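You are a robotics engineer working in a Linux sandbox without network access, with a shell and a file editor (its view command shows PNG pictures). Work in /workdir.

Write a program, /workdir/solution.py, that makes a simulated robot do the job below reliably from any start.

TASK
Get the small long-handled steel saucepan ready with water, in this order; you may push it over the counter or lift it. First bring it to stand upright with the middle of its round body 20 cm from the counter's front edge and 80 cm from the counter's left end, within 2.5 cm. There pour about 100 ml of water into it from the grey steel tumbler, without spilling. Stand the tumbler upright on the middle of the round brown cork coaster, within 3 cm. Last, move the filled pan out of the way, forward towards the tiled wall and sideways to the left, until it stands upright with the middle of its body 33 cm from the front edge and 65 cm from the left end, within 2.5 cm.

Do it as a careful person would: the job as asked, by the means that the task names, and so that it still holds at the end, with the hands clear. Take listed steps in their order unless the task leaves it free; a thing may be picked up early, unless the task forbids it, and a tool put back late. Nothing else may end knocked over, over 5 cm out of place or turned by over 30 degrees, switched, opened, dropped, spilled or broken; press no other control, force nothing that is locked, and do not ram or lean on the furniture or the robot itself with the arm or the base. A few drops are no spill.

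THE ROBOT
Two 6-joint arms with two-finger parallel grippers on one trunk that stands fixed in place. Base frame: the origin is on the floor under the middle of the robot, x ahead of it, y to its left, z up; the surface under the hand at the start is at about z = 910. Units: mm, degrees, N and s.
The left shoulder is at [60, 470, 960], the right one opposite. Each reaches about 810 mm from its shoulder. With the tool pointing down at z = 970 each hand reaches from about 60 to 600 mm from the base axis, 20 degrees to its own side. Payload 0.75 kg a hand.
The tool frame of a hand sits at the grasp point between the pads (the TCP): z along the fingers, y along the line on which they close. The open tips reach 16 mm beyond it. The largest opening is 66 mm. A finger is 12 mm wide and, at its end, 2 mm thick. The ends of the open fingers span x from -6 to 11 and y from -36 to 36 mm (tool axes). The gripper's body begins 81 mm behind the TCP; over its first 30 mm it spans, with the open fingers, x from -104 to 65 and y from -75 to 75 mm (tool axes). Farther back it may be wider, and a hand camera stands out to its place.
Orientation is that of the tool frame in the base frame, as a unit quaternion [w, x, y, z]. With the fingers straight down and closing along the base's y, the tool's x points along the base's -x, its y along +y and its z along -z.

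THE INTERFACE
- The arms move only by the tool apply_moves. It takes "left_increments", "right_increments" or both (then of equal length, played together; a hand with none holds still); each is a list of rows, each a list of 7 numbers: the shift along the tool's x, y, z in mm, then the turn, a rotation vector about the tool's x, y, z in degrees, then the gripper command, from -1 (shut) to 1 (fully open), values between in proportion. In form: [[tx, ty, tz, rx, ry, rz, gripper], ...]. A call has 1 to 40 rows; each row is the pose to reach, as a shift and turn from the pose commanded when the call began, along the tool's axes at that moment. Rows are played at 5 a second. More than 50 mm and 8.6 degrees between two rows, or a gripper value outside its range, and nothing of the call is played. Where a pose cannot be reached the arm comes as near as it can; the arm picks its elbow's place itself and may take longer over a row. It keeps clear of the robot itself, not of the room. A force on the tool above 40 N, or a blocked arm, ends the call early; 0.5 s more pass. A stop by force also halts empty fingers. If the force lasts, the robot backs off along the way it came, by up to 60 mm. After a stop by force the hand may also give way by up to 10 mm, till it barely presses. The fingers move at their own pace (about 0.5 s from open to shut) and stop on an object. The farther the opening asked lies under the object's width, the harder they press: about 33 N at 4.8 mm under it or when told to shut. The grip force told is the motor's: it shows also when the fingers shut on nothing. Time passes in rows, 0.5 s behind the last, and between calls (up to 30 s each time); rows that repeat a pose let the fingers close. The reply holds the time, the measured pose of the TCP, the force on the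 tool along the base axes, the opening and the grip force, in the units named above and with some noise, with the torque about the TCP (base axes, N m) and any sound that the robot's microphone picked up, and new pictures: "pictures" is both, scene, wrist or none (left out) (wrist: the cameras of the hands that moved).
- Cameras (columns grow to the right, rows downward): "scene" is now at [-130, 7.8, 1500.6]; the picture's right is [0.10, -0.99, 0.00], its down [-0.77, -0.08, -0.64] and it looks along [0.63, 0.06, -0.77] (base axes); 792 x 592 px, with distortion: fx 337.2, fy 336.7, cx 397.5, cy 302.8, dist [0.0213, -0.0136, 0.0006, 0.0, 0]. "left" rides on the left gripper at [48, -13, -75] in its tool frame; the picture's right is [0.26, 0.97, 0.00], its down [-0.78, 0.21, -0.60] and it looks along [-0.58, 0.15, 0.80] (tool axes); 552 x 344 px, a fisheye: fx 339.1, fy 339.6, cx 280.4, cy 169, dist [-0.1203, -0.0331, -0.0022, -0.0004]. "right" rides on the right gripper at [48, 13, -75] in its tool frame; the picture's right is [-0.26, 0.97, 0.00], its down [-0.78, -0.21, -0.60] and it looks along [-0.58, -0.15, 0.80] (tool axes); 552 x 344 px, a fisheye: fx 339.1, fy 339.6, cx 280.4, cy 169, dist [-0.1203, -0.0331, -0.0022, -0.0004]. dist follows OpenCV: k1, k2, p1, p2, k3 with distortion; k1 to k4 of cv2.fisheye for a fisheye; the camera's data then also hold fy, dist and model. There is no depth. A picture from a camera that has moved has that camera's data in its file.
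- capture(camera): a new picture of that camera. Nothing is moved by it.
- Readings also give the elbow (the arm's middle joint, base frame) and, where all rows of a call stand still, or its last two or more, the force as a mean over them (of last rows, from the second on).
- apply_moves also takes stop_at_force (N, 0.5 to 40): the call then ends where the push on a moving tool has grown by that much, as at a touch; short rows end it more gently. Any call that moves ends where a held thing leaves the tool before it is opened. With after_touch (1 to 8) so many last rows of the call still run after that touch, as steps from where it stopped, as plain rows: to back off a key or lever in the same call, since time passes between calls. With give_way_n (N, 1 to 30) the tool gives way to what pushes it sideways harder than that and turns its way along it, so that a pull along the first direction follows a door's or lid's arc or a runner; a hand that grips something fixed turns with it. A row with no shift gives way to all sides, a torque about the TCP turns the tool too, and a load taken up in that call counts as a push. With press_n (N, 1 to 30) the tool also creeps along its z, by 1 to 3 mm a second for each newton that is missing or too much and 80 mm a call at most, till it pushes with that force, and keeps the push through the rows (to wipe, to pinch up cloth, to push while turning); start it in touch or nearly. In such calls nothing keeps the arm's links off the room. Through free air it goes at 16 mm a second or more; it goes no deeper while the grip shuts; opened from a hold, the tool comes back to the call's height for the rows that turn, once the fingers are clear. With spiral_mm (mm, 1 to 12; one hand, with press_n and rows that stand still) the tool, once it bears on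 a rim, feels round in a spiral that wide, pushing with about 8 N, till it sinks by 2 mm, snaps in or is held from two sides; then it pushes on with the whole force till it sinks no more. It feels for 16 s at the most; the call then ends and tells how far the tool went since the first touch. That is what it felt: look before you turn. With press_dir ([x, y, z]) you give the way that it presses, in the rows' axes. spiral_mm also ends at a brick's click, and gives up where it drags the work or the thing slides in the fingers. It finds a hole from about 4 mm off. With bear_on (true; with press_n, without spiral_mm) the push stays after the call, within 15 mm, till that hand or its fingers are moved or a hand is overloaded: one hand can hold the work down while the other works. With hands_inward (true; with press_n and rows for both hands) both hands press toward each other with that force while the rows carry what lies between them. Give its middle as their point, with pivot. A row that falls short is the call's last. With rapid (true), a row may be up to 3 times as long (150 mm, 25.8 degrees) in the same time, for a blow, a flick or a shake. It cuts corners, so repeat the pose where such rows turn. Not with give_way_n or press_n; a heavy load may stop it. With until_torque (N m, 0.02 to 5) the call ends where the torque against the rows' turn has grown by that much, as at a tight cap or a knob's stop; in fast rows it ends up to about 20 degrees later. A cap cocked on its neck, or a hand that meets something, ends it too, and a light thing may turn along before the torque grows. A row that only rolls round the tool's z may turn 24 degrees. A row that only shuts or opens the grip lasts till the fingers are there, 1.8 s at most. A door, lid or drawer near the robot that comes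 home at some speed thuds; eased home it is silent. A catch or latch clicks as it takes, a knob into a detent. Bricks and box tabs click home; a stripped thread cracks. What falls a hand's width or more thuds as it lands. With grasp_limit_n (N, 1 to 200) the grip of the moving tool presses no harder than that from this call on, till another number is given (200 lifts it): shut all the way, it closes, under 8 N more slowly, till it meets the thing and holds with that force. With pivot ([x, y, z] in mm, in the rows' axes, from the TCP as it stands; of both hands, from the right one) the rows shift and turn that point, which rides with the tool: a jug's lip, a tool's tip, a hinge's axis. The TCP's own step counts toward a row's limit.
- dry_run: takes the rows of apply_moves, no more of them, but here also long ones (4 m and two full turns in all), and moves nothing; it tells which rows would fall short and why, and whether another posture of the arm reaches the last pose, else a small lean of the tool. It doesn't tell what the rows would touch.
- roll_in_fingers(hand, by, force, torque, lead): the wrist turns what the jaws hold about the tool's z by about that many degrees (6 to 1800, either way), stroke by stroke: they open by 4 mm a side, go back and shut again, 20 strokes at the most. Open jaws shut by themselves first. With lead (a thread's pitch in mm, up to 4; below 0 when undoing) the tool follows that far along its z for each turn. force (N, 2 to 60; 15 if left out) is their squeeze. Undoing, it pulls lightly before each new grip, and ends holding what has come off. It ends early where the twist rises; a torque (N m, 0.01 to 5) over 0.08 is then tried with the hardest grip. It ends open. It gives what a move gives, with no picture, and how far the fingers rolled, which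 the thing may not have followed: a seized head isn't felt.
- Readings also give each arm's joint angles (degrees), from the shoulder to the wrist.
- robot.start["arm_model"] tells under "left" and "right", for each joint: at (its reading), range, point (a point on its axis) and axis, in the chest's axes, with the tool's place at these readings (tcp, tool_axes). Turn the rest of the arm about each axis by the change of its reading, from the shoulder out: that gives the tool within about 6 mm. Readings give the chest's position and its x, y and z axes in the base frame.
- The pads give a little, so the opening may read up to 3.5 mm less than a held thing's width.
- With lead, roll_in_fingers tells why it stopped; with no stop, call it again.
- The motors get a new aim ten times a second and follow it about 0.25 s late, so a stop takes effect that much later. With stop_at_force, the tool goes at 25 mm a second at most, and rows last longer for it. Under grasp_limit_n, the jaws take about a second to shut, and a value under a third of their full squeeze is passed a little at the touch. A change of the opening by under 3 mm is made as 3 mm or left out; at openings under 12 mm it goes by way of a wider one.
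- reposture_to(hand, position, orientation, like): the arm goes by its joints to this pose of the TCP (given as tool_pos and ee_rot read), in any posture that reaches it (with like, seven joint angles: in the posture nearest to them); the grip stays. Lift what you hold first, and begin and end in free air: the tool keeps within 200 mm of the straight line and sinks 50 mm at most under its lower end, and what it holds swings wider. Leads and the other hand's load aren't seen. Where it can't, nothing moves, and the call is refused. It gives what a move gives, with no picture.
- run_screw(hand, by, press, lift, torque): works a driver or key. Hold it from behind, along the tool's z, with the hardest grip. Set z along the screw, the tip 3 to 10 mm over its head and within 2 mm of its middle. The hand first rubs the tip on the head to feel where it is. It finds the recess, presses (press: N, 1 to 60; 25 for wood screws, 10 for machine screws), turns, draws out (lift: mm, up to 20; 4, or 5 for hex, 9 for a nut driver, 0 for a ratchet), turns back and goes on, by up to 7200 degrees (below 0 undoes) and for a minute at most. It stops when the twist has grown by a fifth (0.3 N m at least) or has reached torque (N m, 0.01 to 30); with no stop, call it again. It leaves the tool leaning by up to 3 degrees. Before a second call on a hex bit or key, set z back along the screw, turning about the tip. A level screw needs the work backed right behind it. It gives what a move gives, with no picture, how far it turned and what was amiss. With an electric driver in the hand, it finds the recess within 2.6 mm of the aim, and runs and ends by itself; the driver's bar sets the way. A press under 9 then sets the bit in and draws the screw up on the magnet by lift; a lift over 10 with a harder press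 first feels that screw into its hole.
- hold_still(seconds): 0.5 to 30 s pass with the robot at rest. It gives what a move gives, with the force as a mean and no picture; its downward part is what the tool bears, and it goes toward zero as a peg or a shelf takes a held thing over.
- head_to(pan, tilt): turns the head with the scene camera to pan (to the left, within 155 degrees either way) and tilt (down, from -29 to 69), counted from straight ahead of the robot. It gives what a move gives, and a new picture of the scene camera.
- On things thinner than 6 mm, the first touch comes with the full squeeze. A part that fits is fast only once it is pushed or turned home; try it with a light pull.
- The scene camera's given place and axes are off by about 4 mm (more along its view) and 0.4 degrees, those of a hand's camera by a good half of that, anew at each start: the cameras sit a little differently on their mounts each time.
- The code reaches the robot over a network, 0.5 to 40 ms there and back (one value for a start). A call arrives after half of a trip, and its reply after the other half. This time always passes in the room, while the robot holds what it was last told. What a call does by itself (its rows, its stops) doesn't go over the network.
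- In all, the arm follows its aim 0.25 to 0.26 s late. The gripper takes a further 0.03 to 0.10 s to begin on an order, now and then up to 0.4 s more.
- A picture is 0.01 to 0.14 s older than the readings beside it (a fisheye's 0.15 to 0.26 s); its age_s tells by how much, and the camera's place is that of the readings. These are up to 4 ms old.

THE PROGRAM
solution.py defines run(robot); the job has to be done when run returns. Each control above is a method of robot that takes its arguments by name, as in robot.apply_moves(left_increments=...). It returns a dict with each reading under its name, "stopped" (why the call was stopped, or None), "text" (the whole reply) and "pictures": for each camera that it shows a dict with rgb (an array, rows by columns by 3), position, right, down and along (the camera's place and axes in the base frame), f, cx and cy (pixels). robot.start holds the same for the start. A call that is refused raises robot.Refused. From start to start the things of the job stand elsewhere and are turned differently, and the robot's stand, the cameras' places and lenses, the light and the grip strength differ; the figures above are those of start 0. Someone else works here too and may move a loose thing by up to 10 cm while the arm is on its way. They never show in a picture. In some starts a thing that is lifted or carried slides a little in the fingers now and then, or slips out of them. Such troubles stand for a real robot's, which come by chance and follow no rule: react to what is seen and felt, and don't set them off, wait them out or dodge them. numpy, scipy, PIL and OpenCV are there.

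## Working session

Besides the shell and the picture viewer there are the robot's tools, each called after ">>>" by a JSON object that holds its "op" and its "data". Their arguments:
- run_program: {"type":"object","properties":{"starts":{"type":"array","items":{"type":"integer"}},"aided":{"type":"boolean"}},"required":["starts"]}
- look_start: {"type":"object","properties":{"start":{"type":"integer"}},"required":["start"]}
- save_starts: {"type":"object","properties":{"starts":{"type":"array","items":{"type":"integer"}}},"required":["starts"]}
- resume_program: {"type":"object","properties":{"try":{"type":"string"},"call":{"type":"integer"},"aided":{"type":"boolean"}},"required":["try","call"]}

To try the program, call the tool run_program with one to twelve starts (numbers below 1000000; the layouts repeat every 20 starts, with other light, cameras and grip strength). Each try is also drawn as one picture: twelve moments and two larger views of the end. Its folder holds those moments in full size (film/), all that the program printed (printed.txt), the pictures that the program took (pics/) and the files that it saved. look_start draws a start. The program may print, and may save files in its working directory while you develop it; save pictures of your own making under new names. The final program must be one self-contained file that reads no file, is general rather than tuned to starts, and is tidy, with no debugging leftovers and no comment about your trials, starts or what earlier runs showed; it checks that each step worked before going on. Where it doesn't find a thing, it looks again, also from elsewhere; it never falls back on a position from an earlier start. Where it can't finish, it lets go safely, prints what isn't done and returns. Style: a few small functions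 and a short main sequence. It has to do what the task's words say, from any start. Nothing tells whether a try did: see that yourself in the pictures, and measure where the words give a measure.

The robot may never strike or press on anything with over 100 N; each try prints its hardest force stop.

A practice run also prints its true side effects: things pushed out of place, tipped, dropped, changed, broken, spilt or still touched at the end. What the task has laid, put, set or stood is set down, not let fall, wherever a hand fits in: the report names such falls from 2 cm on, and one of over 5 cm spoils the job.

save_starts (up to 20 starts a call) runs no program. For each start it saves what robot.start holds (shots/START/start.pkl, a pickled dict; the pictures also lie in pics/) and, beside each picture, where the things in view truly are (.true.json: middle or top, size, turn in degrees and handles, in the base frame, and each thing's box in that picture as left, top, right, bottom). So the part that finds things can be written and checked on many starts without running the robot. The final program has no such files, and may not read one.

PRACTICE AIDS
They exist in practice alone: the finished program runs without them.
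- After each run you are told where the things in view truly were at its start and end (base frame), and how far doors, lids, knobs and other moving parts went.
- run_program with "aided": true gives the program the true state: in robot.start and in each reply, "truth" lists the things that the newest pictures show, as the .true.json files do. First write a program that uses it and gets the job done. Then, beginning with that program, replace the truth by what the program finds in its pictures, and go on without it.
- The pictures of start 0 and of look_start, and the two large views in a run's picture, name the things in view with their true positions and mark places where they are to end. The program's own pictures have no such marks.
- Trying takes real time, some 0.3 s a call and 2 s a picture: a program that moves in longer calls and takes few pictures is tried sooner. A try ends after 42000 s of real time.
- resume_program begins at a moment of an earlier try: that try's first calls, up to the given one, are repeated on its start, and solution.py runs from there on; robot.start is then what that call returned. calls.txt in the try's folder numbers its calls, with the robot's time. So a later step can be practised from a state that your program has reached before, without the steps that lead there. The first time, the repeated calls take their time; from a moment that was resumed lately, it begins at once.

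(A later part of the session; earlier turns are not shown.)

View /tmp/m0.png

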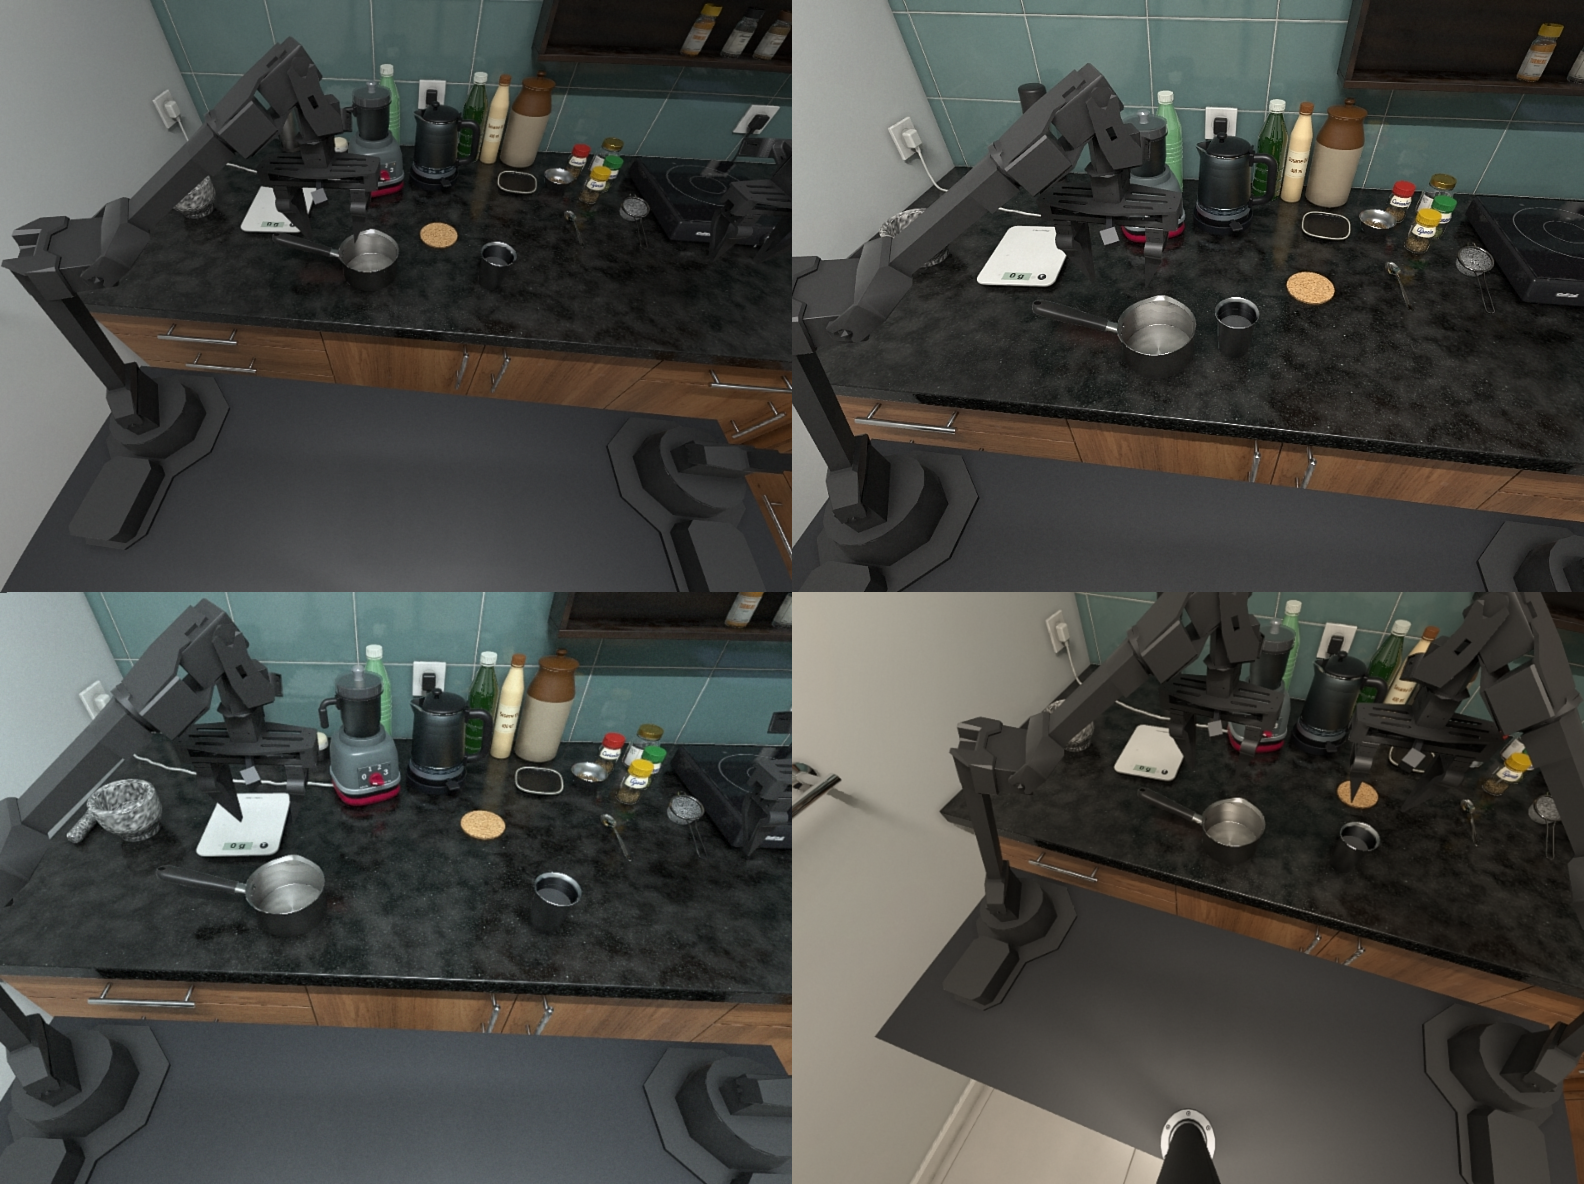

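View /tmp/m1.png

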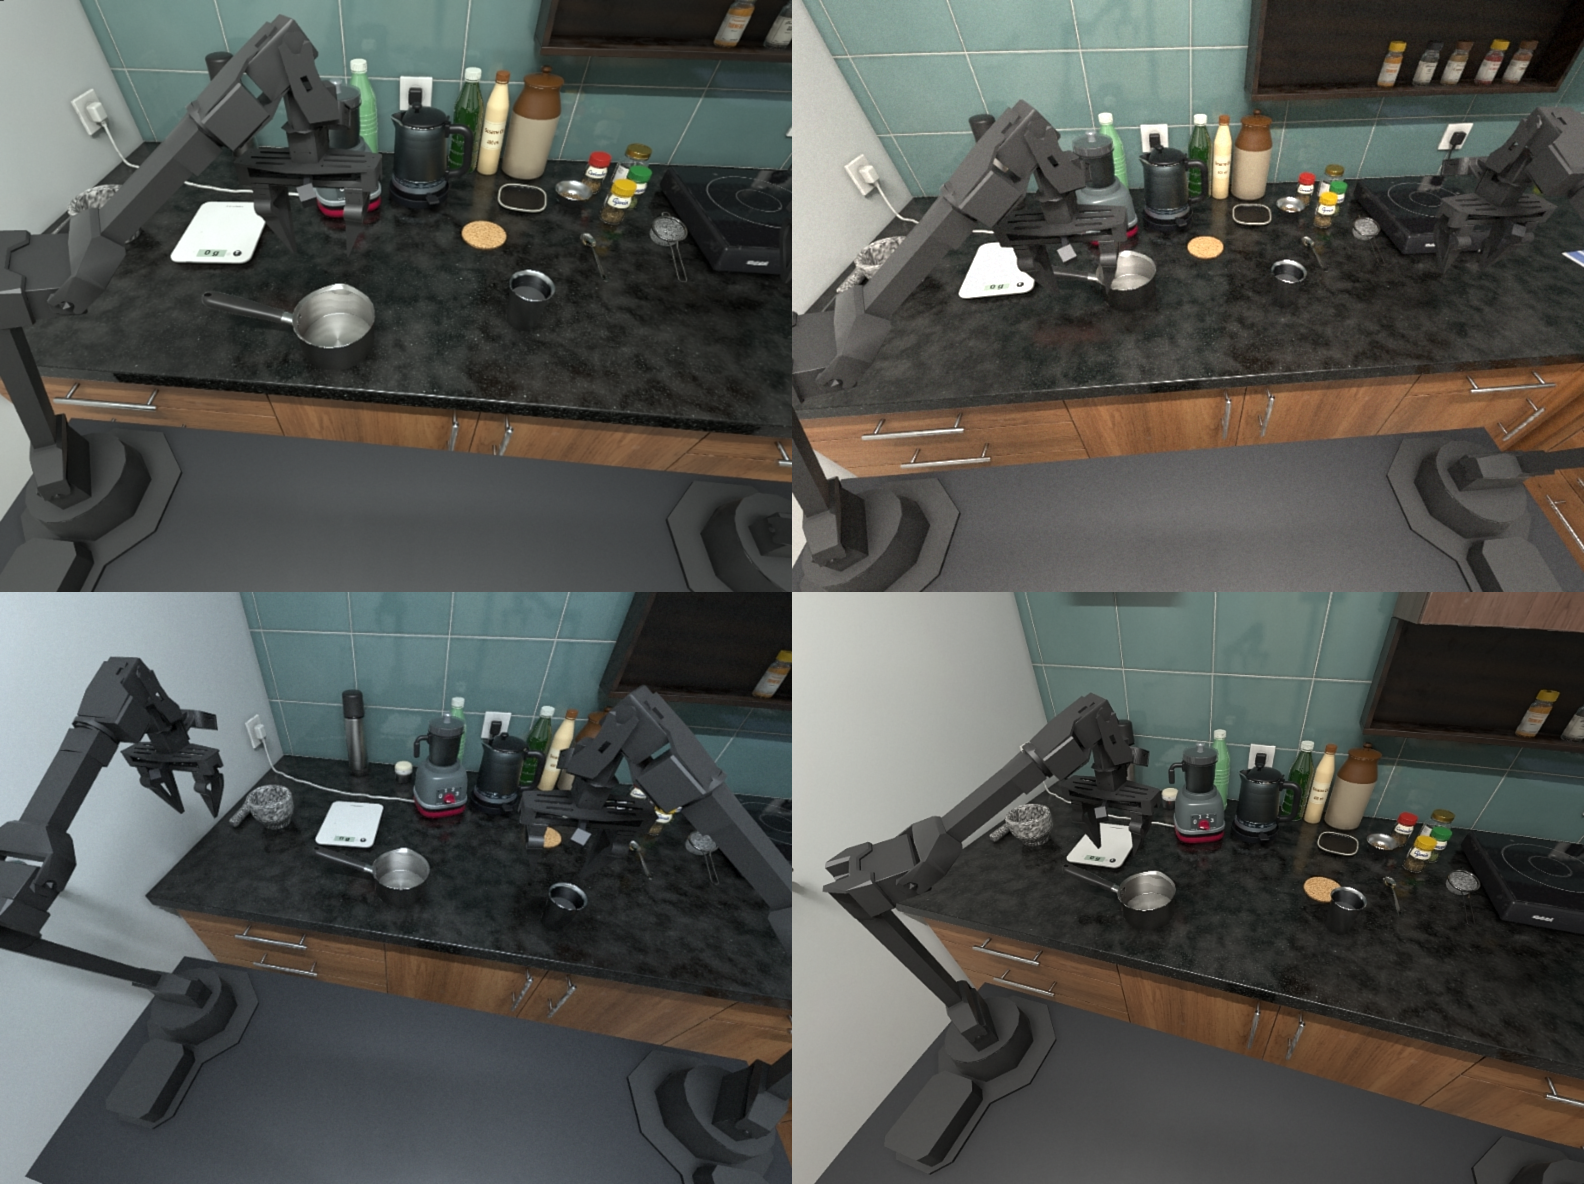

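View /tmp/m2.png

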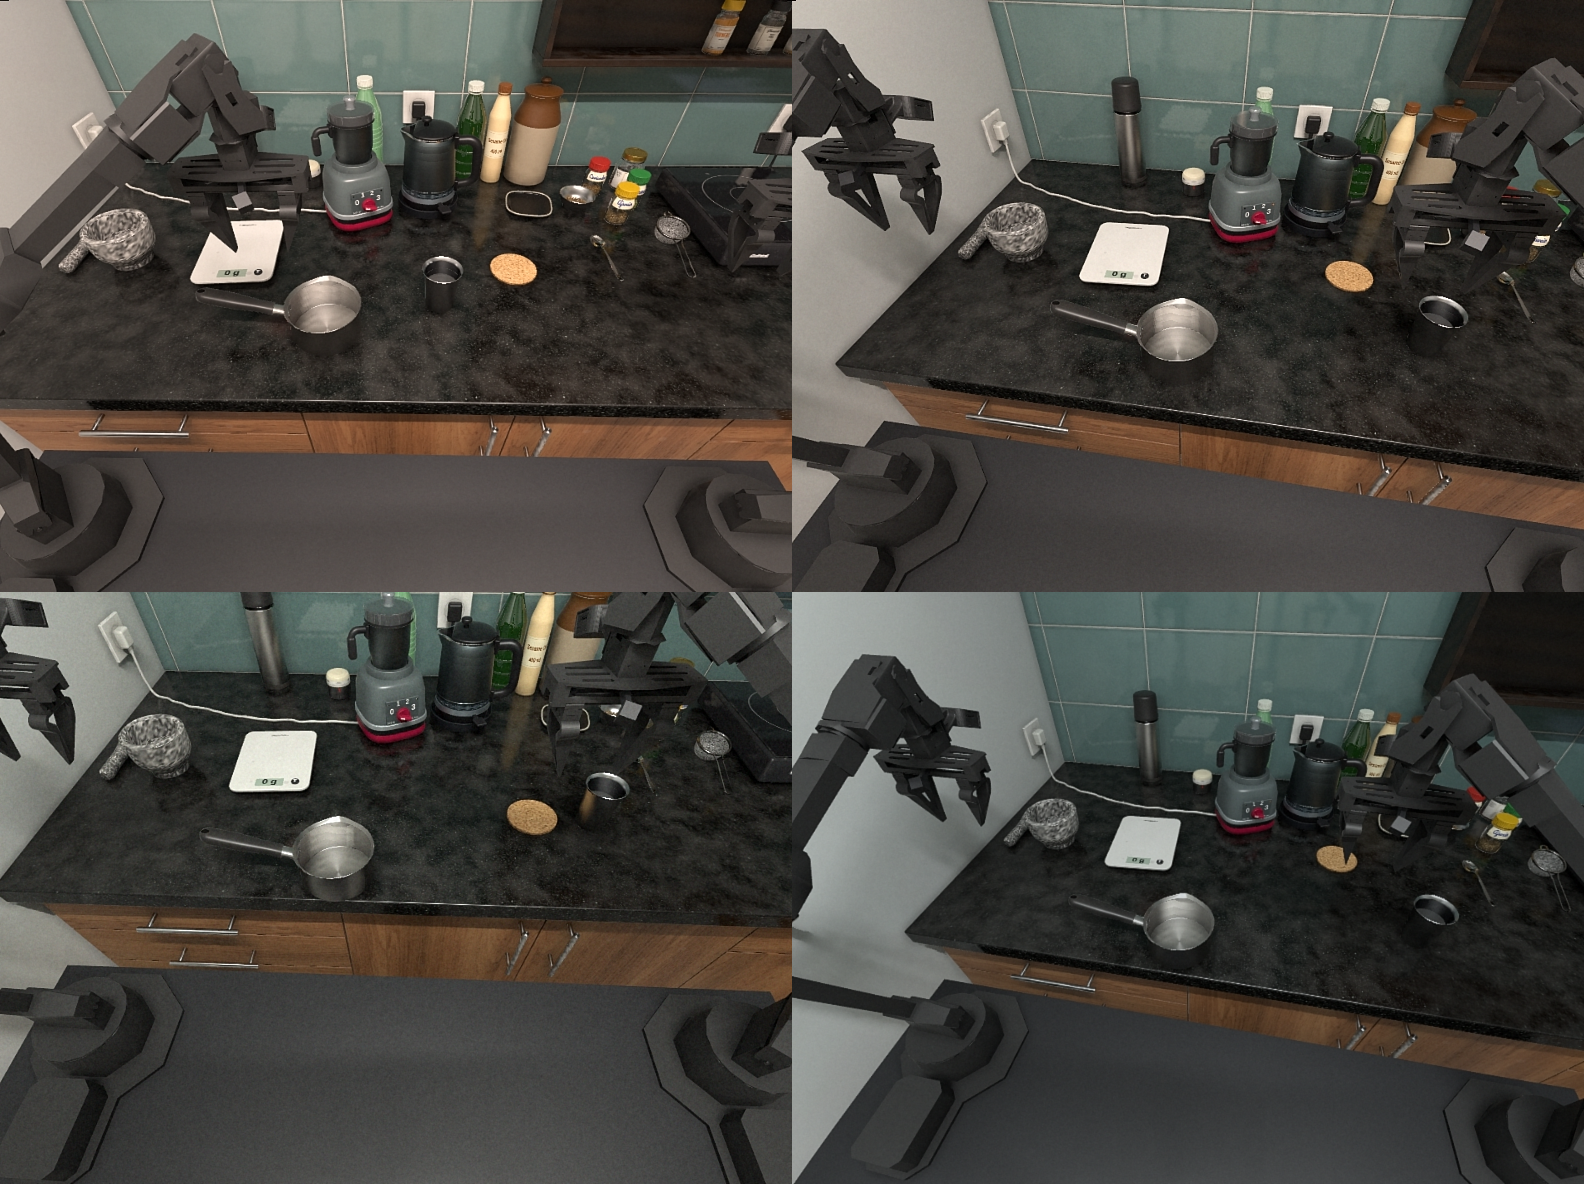

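View /tmp/m3.png

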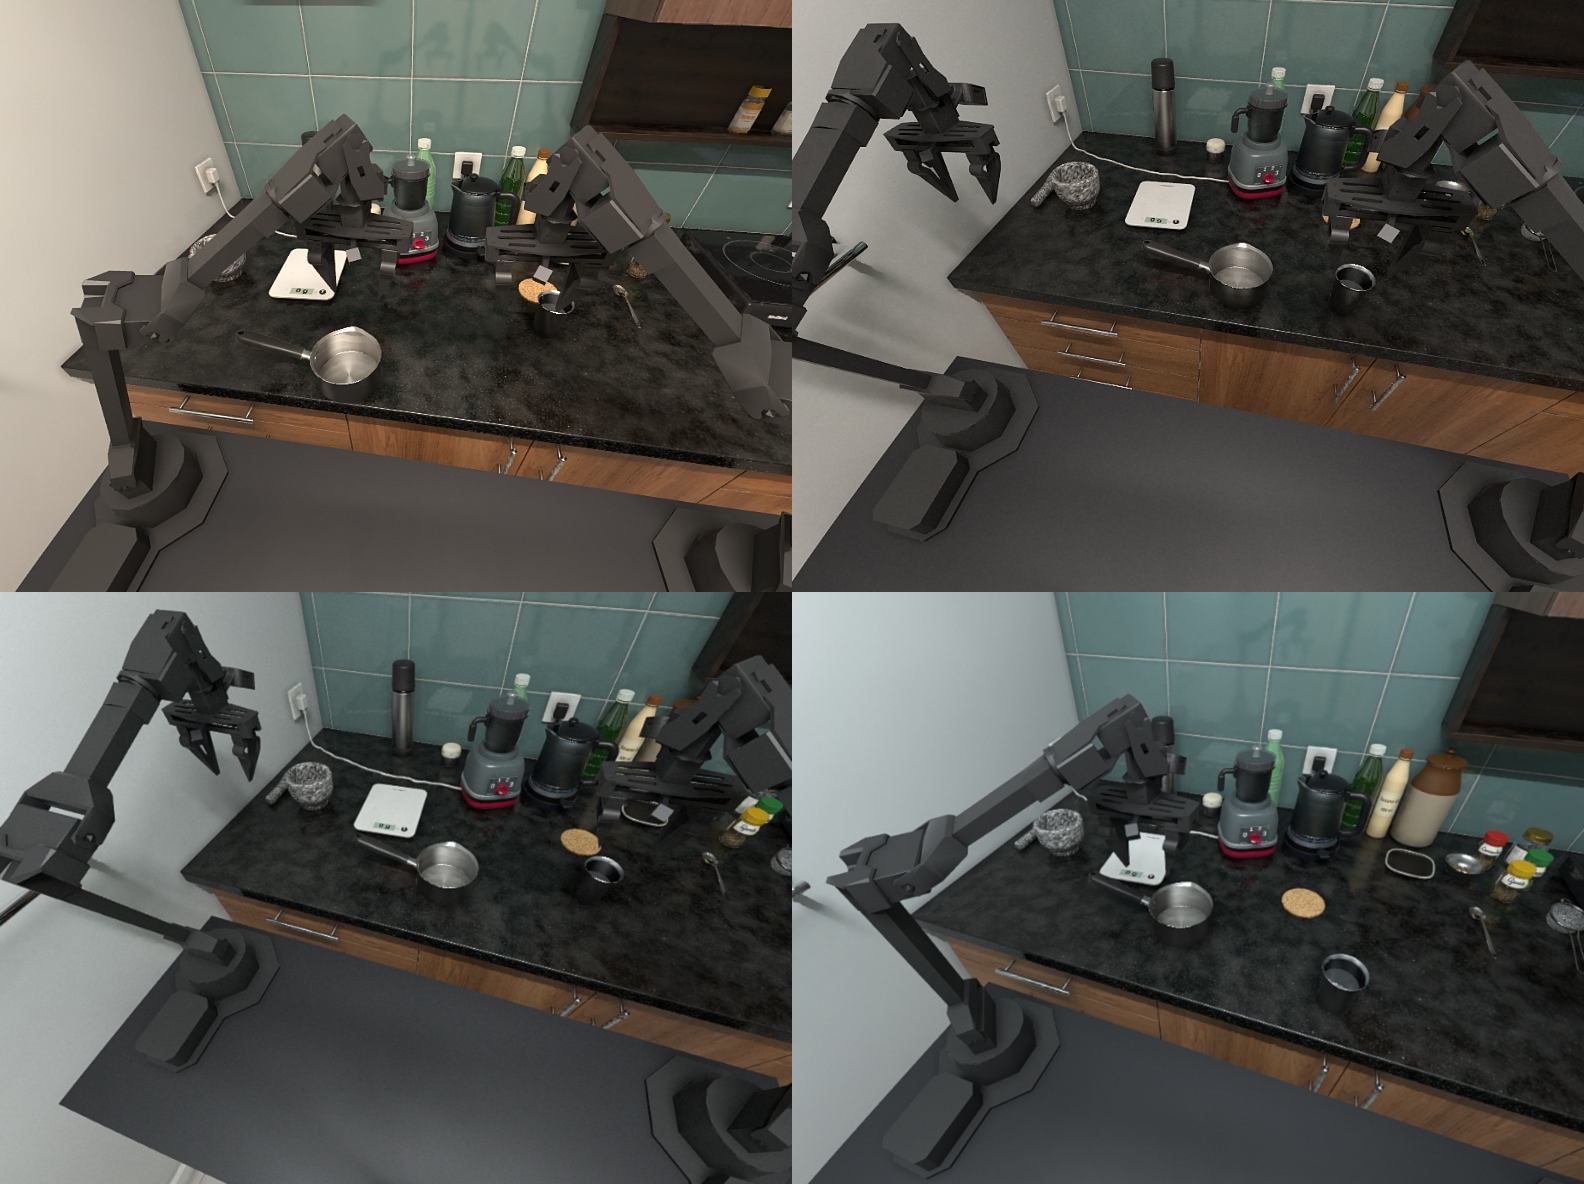

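View /tmp/m4.png

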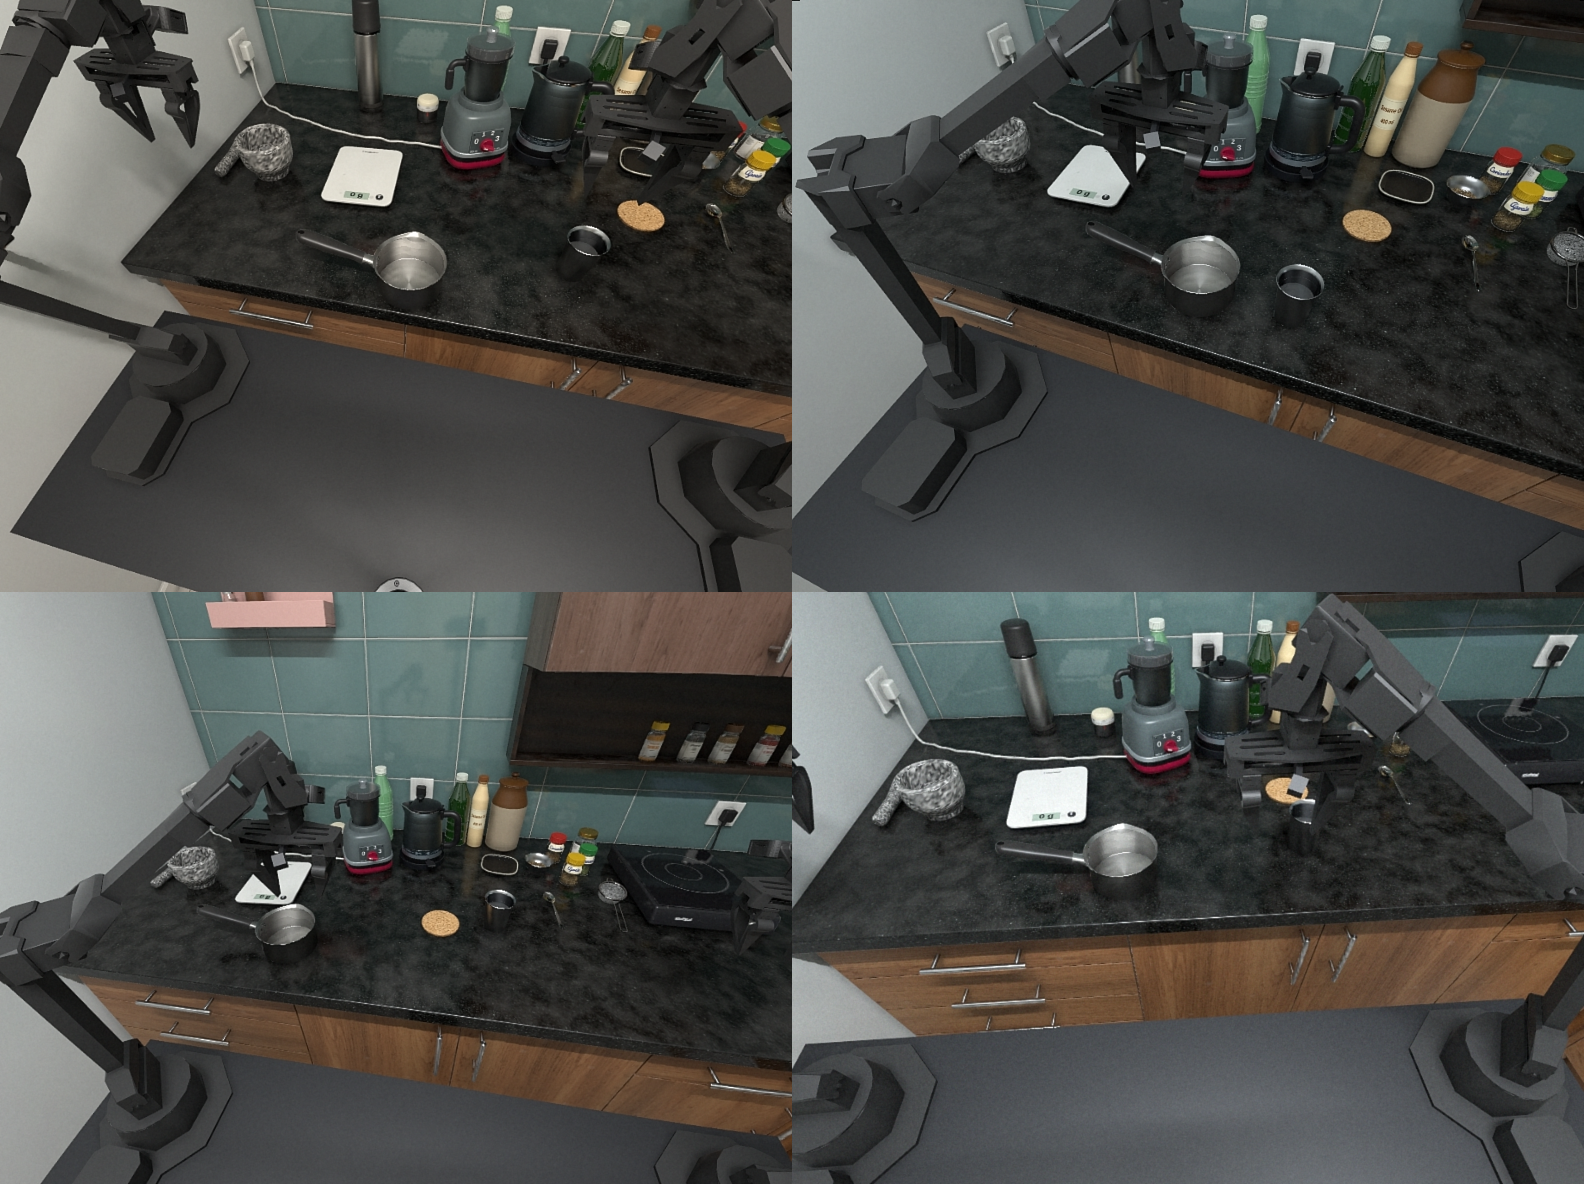

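```bash
cd /workdir; python3 -c "
import cv2,numpy as np,json
rows=[]
ims=[]
for s in range(20):
    t=json.load(open(f'shots/{s}/pics/000_scene.true.json'))
    b=[x for x in t['things'] if x['name']=='steel tumbler'][0]['box']
    im=cv2.imread(f'shots/{s}/pics/000_scene.png')
    cx,cy=(b[0]+b[2])//2,(b[1]+b[3])//2
    c=im[cy-45:cy+45,cx-38:cx+38]
    c=(255*(c/255.)**0.55).astype(np.uint8)
    ims.append(cv2.resize(c,None,fx=4,fy=4,interpolation=cv2.INTER_CUBIC))
cv2.imwrite('/tmp/t.png',np.vstack([np.hstack(ims[i:i+5]) for i in range(0,15,5)]))
ims=[]
for s,c in [(3,'right'),(6,'right'),(12,'right'),(13,'right'),(16,'right'),(1,'left')]:
    im=cv2.imread(f'shots/{s}/pics/000_{c}.png')
    im=(255*(im/255.)**0.6).astype(np.uint8)
    ims.append(cv2.resize(im,None,fx=1.4,fy=1.4,interpolation=cv2.INTER_CUBIC))
cv2.imwrite('/tmp/w.png',np.vstack([np.hstack(ims[i:i+2]) for i in range(0,6,2)]))
"
```

```text
(no output)
```

View /tmp/t.png

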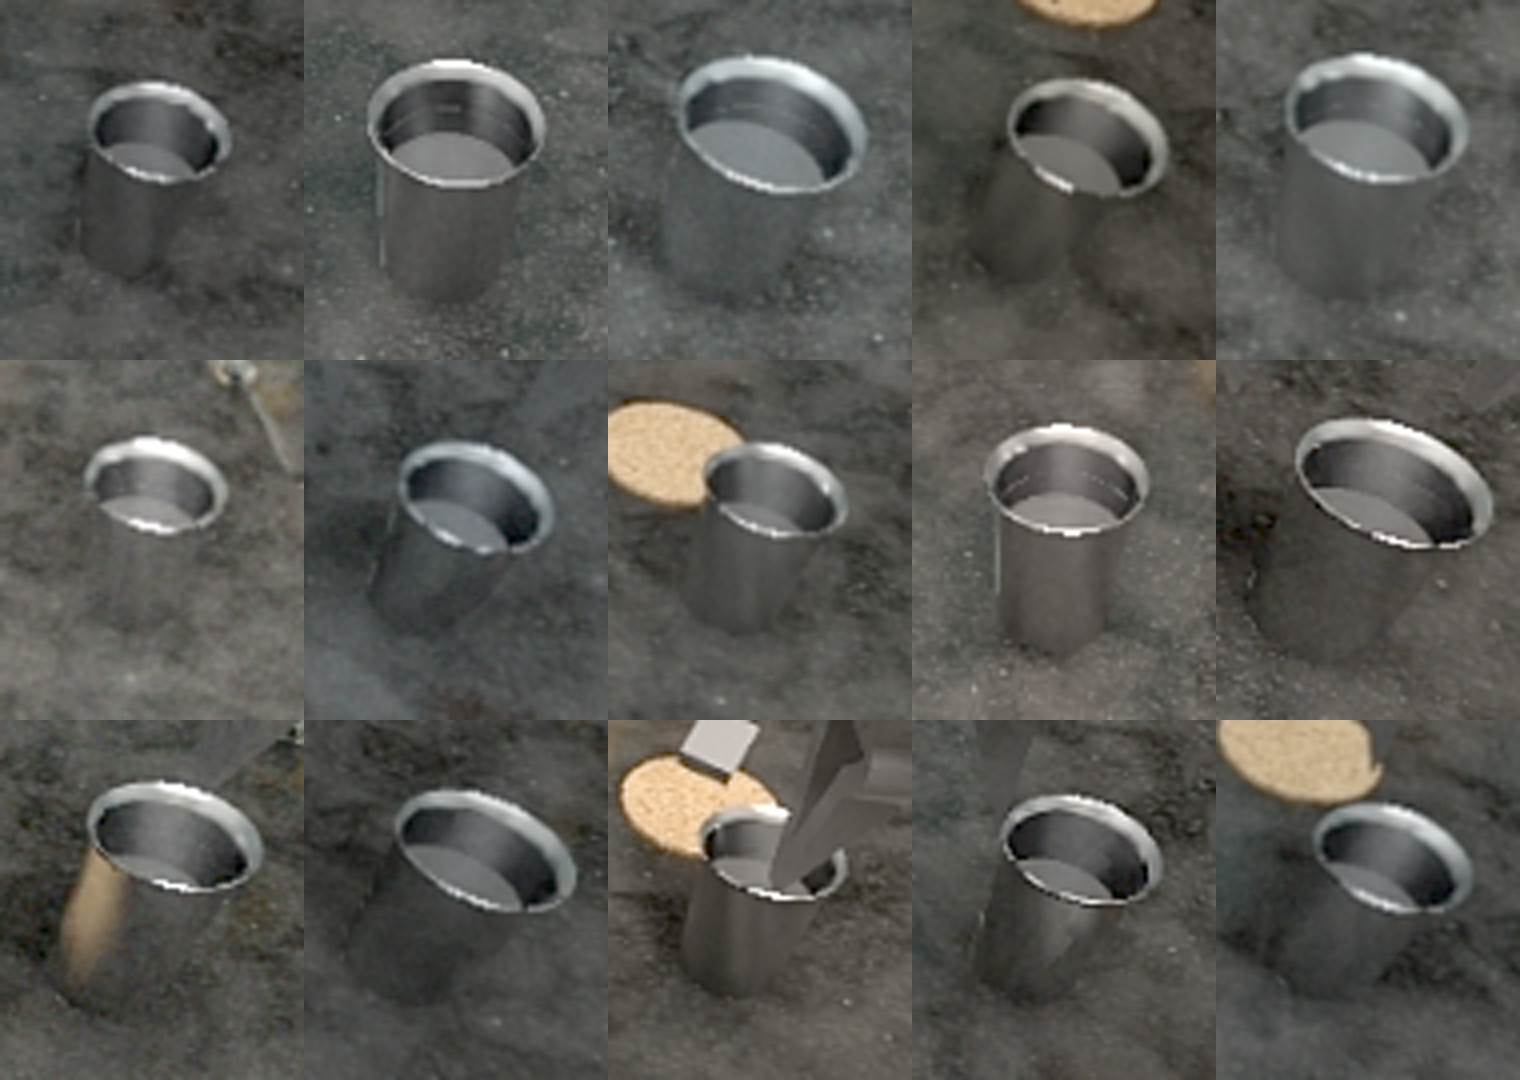

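View /tmp/w.png

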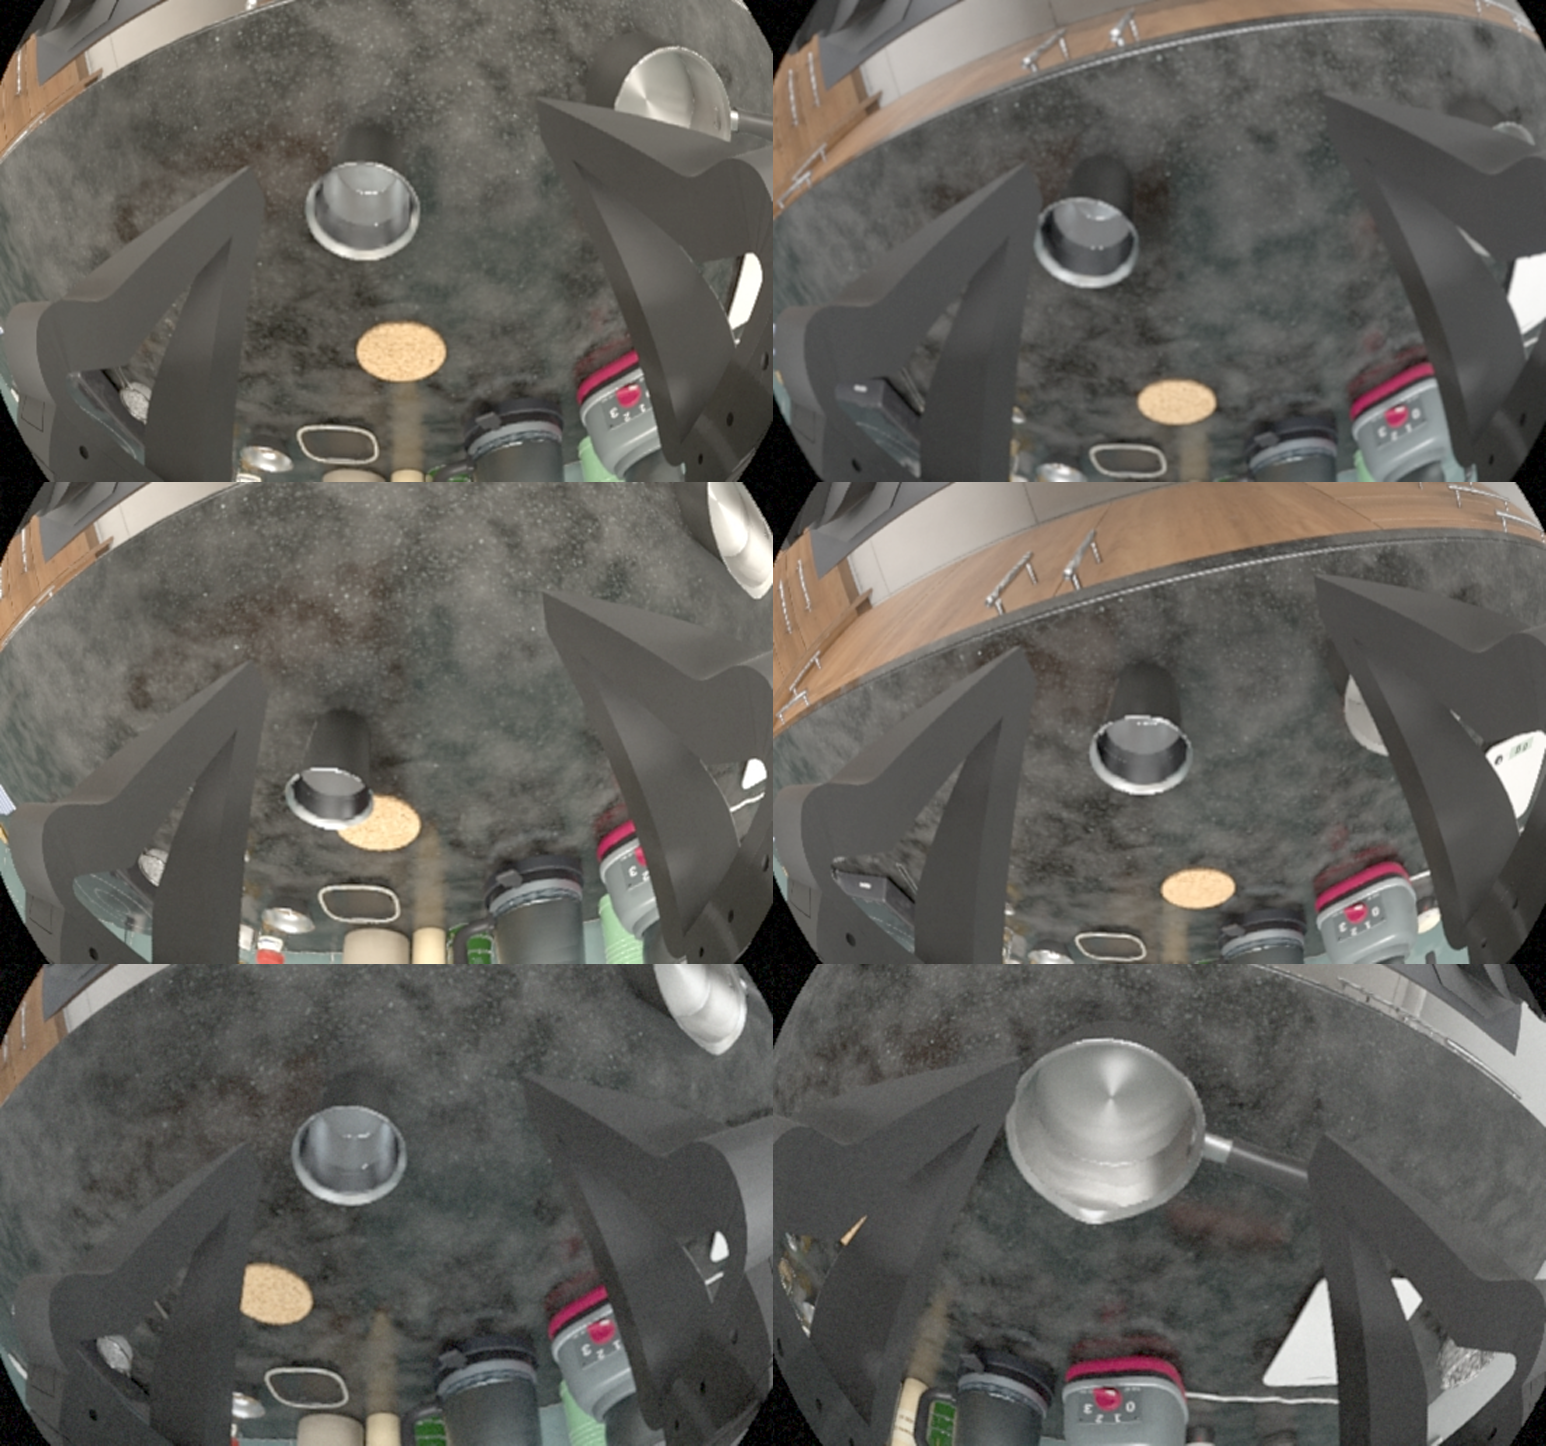

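```bash
mkdir -p /workdir/dev && cd /workdir/dev && cat > cam.py <<'EOF'
import numpy as np, cv2, pickle, json
def axes(p): return np.array([p['right'],p['down'],p['along']],float)
def project(p,X):
    X=np.asarray(X,float); c=(X-p['position'])@axes(p).T
    k=p['dist']
    if p['model']=='fisheye':
        r=np.hypot(c[...,0],c[...,1])+1e-9; t=np.arctan2(r,c[...,2])
        s=t*(1+k[0]*t**2+k[1]*t**4+k[2]*t**6+k[3]*t**8)/r
        x,y=c[...,0]*s,c[...,1]*s
    else:
        a,b=c[...,0]/c[...,2],c[...,1]/c[...,2]; r2=a*a+b*b
        s=1+k[0]*r2+k[1]*r2**2+k[4]*r2**3
        x=a*s+2*k[2]*a*b+k[3]*(r2+2*a*a); y=b*s+k[2]*(r2+2*b*b)+2*k[3]*a*b
    return np.stack([p['f']*x+p['cx'],p['fy']*y+p['cy']],-1)
def rays(p,uv):
    uv=np.asarray(uv,float).reshape(-1,1,2)
    K=np.array([[p['f'],0,p['cx']],[0,p['fy'],p['cy']],[0,0,1]])
    d=np.array(p['dist'],float)
    n=(cv2.fisheye.undistortPoints(uv,K,d) if p['model']=='fisheye' else cv2.undistortPoints(uv,K,d)).reshape(-1,2)
    r=np.c_[n,np.ones(len(n))]@axes(p)
    return r/np.linalg.norm(r,axis=1)[:,None]
def onplane(p,uv,z):
    r=rays(p,uv); return p['position']+r*((z-p['position'][2])/r[:,2])[:,None]
def start(s): return pickle.load(open(f'/workdir/shots/{s}/start.pkl','rb'))
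def truth(s): return {t['name']:t for t in json.load(open(f'/workdir/shots/{s}/pics/000_scene.true.json'))['things']}
def topview(p,z,x0,x1,y0,y1,res=2.):
    xs=np.arange(x1,x0,-res); ys=np.arange(y1,y0,-res)
    G=np.stack([*np.meshgrid(xs,ys,indexing='ij'),np.full((len(xs),len(ys)),z)],-1)
    uv=project(p,G).astype(np.float32)
    return cv2.remap(p['rgb'],uv[...,0],uv[...,1],cv2.INTER_CUBIC),xs,ys
def save(name,im,g=0.6):
    cv2.imwrite(name,(255*(im[...,::-1]/255.)**g).astype(np.uint8))
EOF
python3 - <<'EOF'
from cam import *
out=[]
for s in (9,13):
    p=start(s)['pictures']['scene']; t=truth(s); c=t['granite counter']['top']
    im,xs,ys=topview(p,910,c[0]-480,c[0]+420,c[1]-300,c[1]+1050,1.5)
    def px(x,y): return int((ys[0]-y)/1.5),int((xs[0]-x)/1.5)
    for y in range(int(c[1]-300),int(c[1]+951),50): cv2.circle(im,px(c[0]-390,y),1,(255,0,0),-1)
    for x in range(int(c[0]-390),int(c[0]+391),50): cv2.circle(im,px(x,c[1]+950),1,(255,0,0),-1)
    cv2.circle(im,px(c[0]-190,c[1]+150),int(70/1.5),(0,255,0));cv2.circle(im,px(c[0]-60,c[1]+300),int(70/1.5),(0,255,0))
    out.append(im)
save('/tmp/a.png',np.vstack(out))
EOF
cat > /workdir/solution.py <<'EOF'
def run(robot):
    print(robot.start.get('truth'))
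    print([m for m in dir(robot) if not m.startswith('_')])
    r=robot.apply_moves(right_increments=[[0,0,-i*10,0,0,0,1] for i in range(1,4)],pictures='both')
    print(r['text']); print(r.keys()); print(r.get('truth'))
    r=robot.dry_run(right_increments=[[-800,0,0,0,0,0,1]])
    print(r)
    r=robot.head_to(pan=0,tilt=45)
    print(r['text'])
    r=robot.capture(camera='left')
    print(r['text'], r.keys())
EOF
```

```text
(no output)
```

View /tmp/a.png

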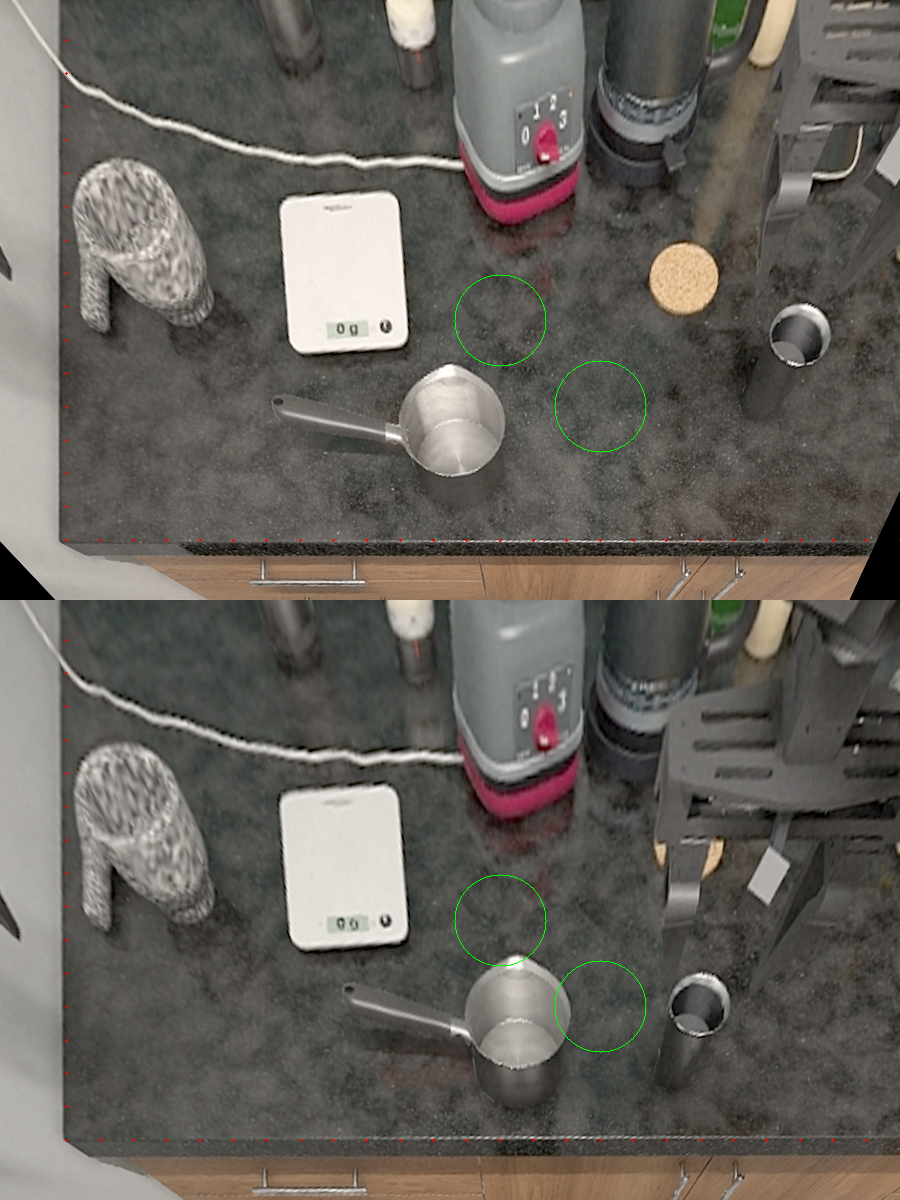

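>>> {"op": "run_program", "data": {"starts": [1], "aided": true}}

```text
start 1: the program ran to its end; ended at 2 s after 4 calls; force stops 0; side effects: none; picture: runs/002_start1/film.png
truly, at the start (base frame, mm): milk pan middle [371.0, 202.0, 959.0], turned 90.0 degrees; granite counter top [620.0, -50.0, 910.0], turned -90.0 degrees; steel tumbler middle [393.0, -10.0, 957.0], turned 166.0 degrees; coaster middle [579.0, -166.0, 913.0], turned -28.0 degrees; teaspoon middle [605.0, -355.0, 918.0], turned 6.0 degrees; tea strainer middle [635.0, -520.0, 934.0], turned -2.0 degrees
truly, at the end (base frame, mm): milk pan middle [371.0, 202.0, 959.0], turned 90.0 degrees; granite counter top [620.0, -50.0, 910.0], turned -90.0 degrees; steel tumbler middle [393.0, -10.0, 957.0], turned 166.0 degrees; coaster middle [579.0, -166.0, 913.0], turned -28.0 degrees; teaspoon middle [605.0, -355.0, 918.0], turned 6.0 degrees
.0, 287.0, 986.0]]}, {'name': 'granite counter', 'top': [620.0, -50.0, 910.0], 'size': [1800.0, 740.0], 'yaw': -90.0}, {'name': 'steel tumbler', 'centre': [393.0, -10.0, 957.0], 'size': [76.0, 74.0, 93.0], 'yaw': 166.0, 'tilt': 0, 'foot_top_z': [910.0, 1003.0]}, {'name': 'coaster', 'centre': [579.0, -166.0, 913.0], 'size': [100.0, 100.0, 6.0], 'yaw': -28.0, 'tilt': 0, 'foot_top_z': [910.0, 916.0]}, {'name': 'teaspoon', 'centre': [605.0, -355.0, 918.0], 'size': [149.0, 32.0, 15.0], 'yaw': 6.0, 'tilt': 0, 'foot_top_z': [910.0, 925.0], 'handles': [[584.0, -357.0, 917.0]]}]
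{'stopped': None, 'text': 'right hand would fall short: row 1 (row 1: joint 5 at its end (1 is at the shoulder); short by 625.0 mm and 0.0 degrees; no clear posture reaches the last pose from here)', 'right hand would fall short': 'row 1 (row 1: joint 5 at its end (1 is at the shoulder); short by 625.0 mm and 0.0 degrees; no clear posture reaches the last pose from here)', 'truth': [{'name': 'milk pan', 'centre': [371.0, 202.0, 959.0], 'size': [288.0, 145.0, 98.0], 'yaw': 90.0, 'tilt': 0, 'foot_top_z': [910.0, 1008.0], 'handles': [[368.0, 287.0, 986.0]]}, {'name': 'granite counter', 'top': [620.0, -50.0, 910.0], 'size': [1800.0, 740.0], 'yaw': -90.0}, {'name': 'steel tumbler', 'centre': [393.0, -10.0, 957.0], 'size': [76.0, 74.0, 93.0], 'yaw': 166.0, 'tilt': 0, 'foot_top_z': [910.0, 1003.0]}, {'name': 'coaster', 'centre': [579.0, -166.0, 913.0], 'size': [100.0, 100.0, 6.0], 'yaw': -28.0, 'tilt': 0, 'foot_top_z': [910.0, 916.0]}, {'name': 'teaspoon', 'centre': [605.0, -355.0, 918.0], 'size': [149.0, 32.0, 15.0], 'yaw': 6.0, 'tilt': 0, 'foot_top_z': [910.0, 925.0], 'handles': [[584.0, -357.0, 917.0]]}], 'pictures': {}}
time_s: 2.3
left_tool_pos: [255.1, 139.1, 1187.6]
left_ee_rot: [-0.003, 0.0, 1.0, 0.005]
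left_wrist_force: [0.1, -1.9, 0.8]
left_torque: [-0.01, 0.06, -0.01]
left_opening: 66.1
left_grasp_force: 0.1
left_joint angles: [59.5, 13.0, 0.0, 47.4, 0.0, 120.3, 59.4]
left_elbow: [124.0, 361.9, 1238.8]
right_tool_pos: [298.6, -471.1, 1188.7]
right_ee_rot: [-0.004, 0.002, 1.0, -0.001]
right_wrist_force: [-7.9, -0.2, -11.7]
right_torque: [-0.03, -0.37, 0.0]
right_opening: 66.1
right_grasp_force: 0.1
right_joint angles: [-0.2, -17.4, 0.0, 82.9, -0.1, 114.9, -0.1]
right_elbow: [26.9, -470.0, 1263.9]
chest position: [-0.1, 0.2, 959.9]
chest axes: [[1.0, 0.0, 0.0], [0.0, 1.0, 0.0], [0.0, 0.0, 1.0]]
head pan, tilt: [0.1, 45.1]
taken dict_keys(['stopped', 'text', 'taken', 'truth', 'pictures'])
```

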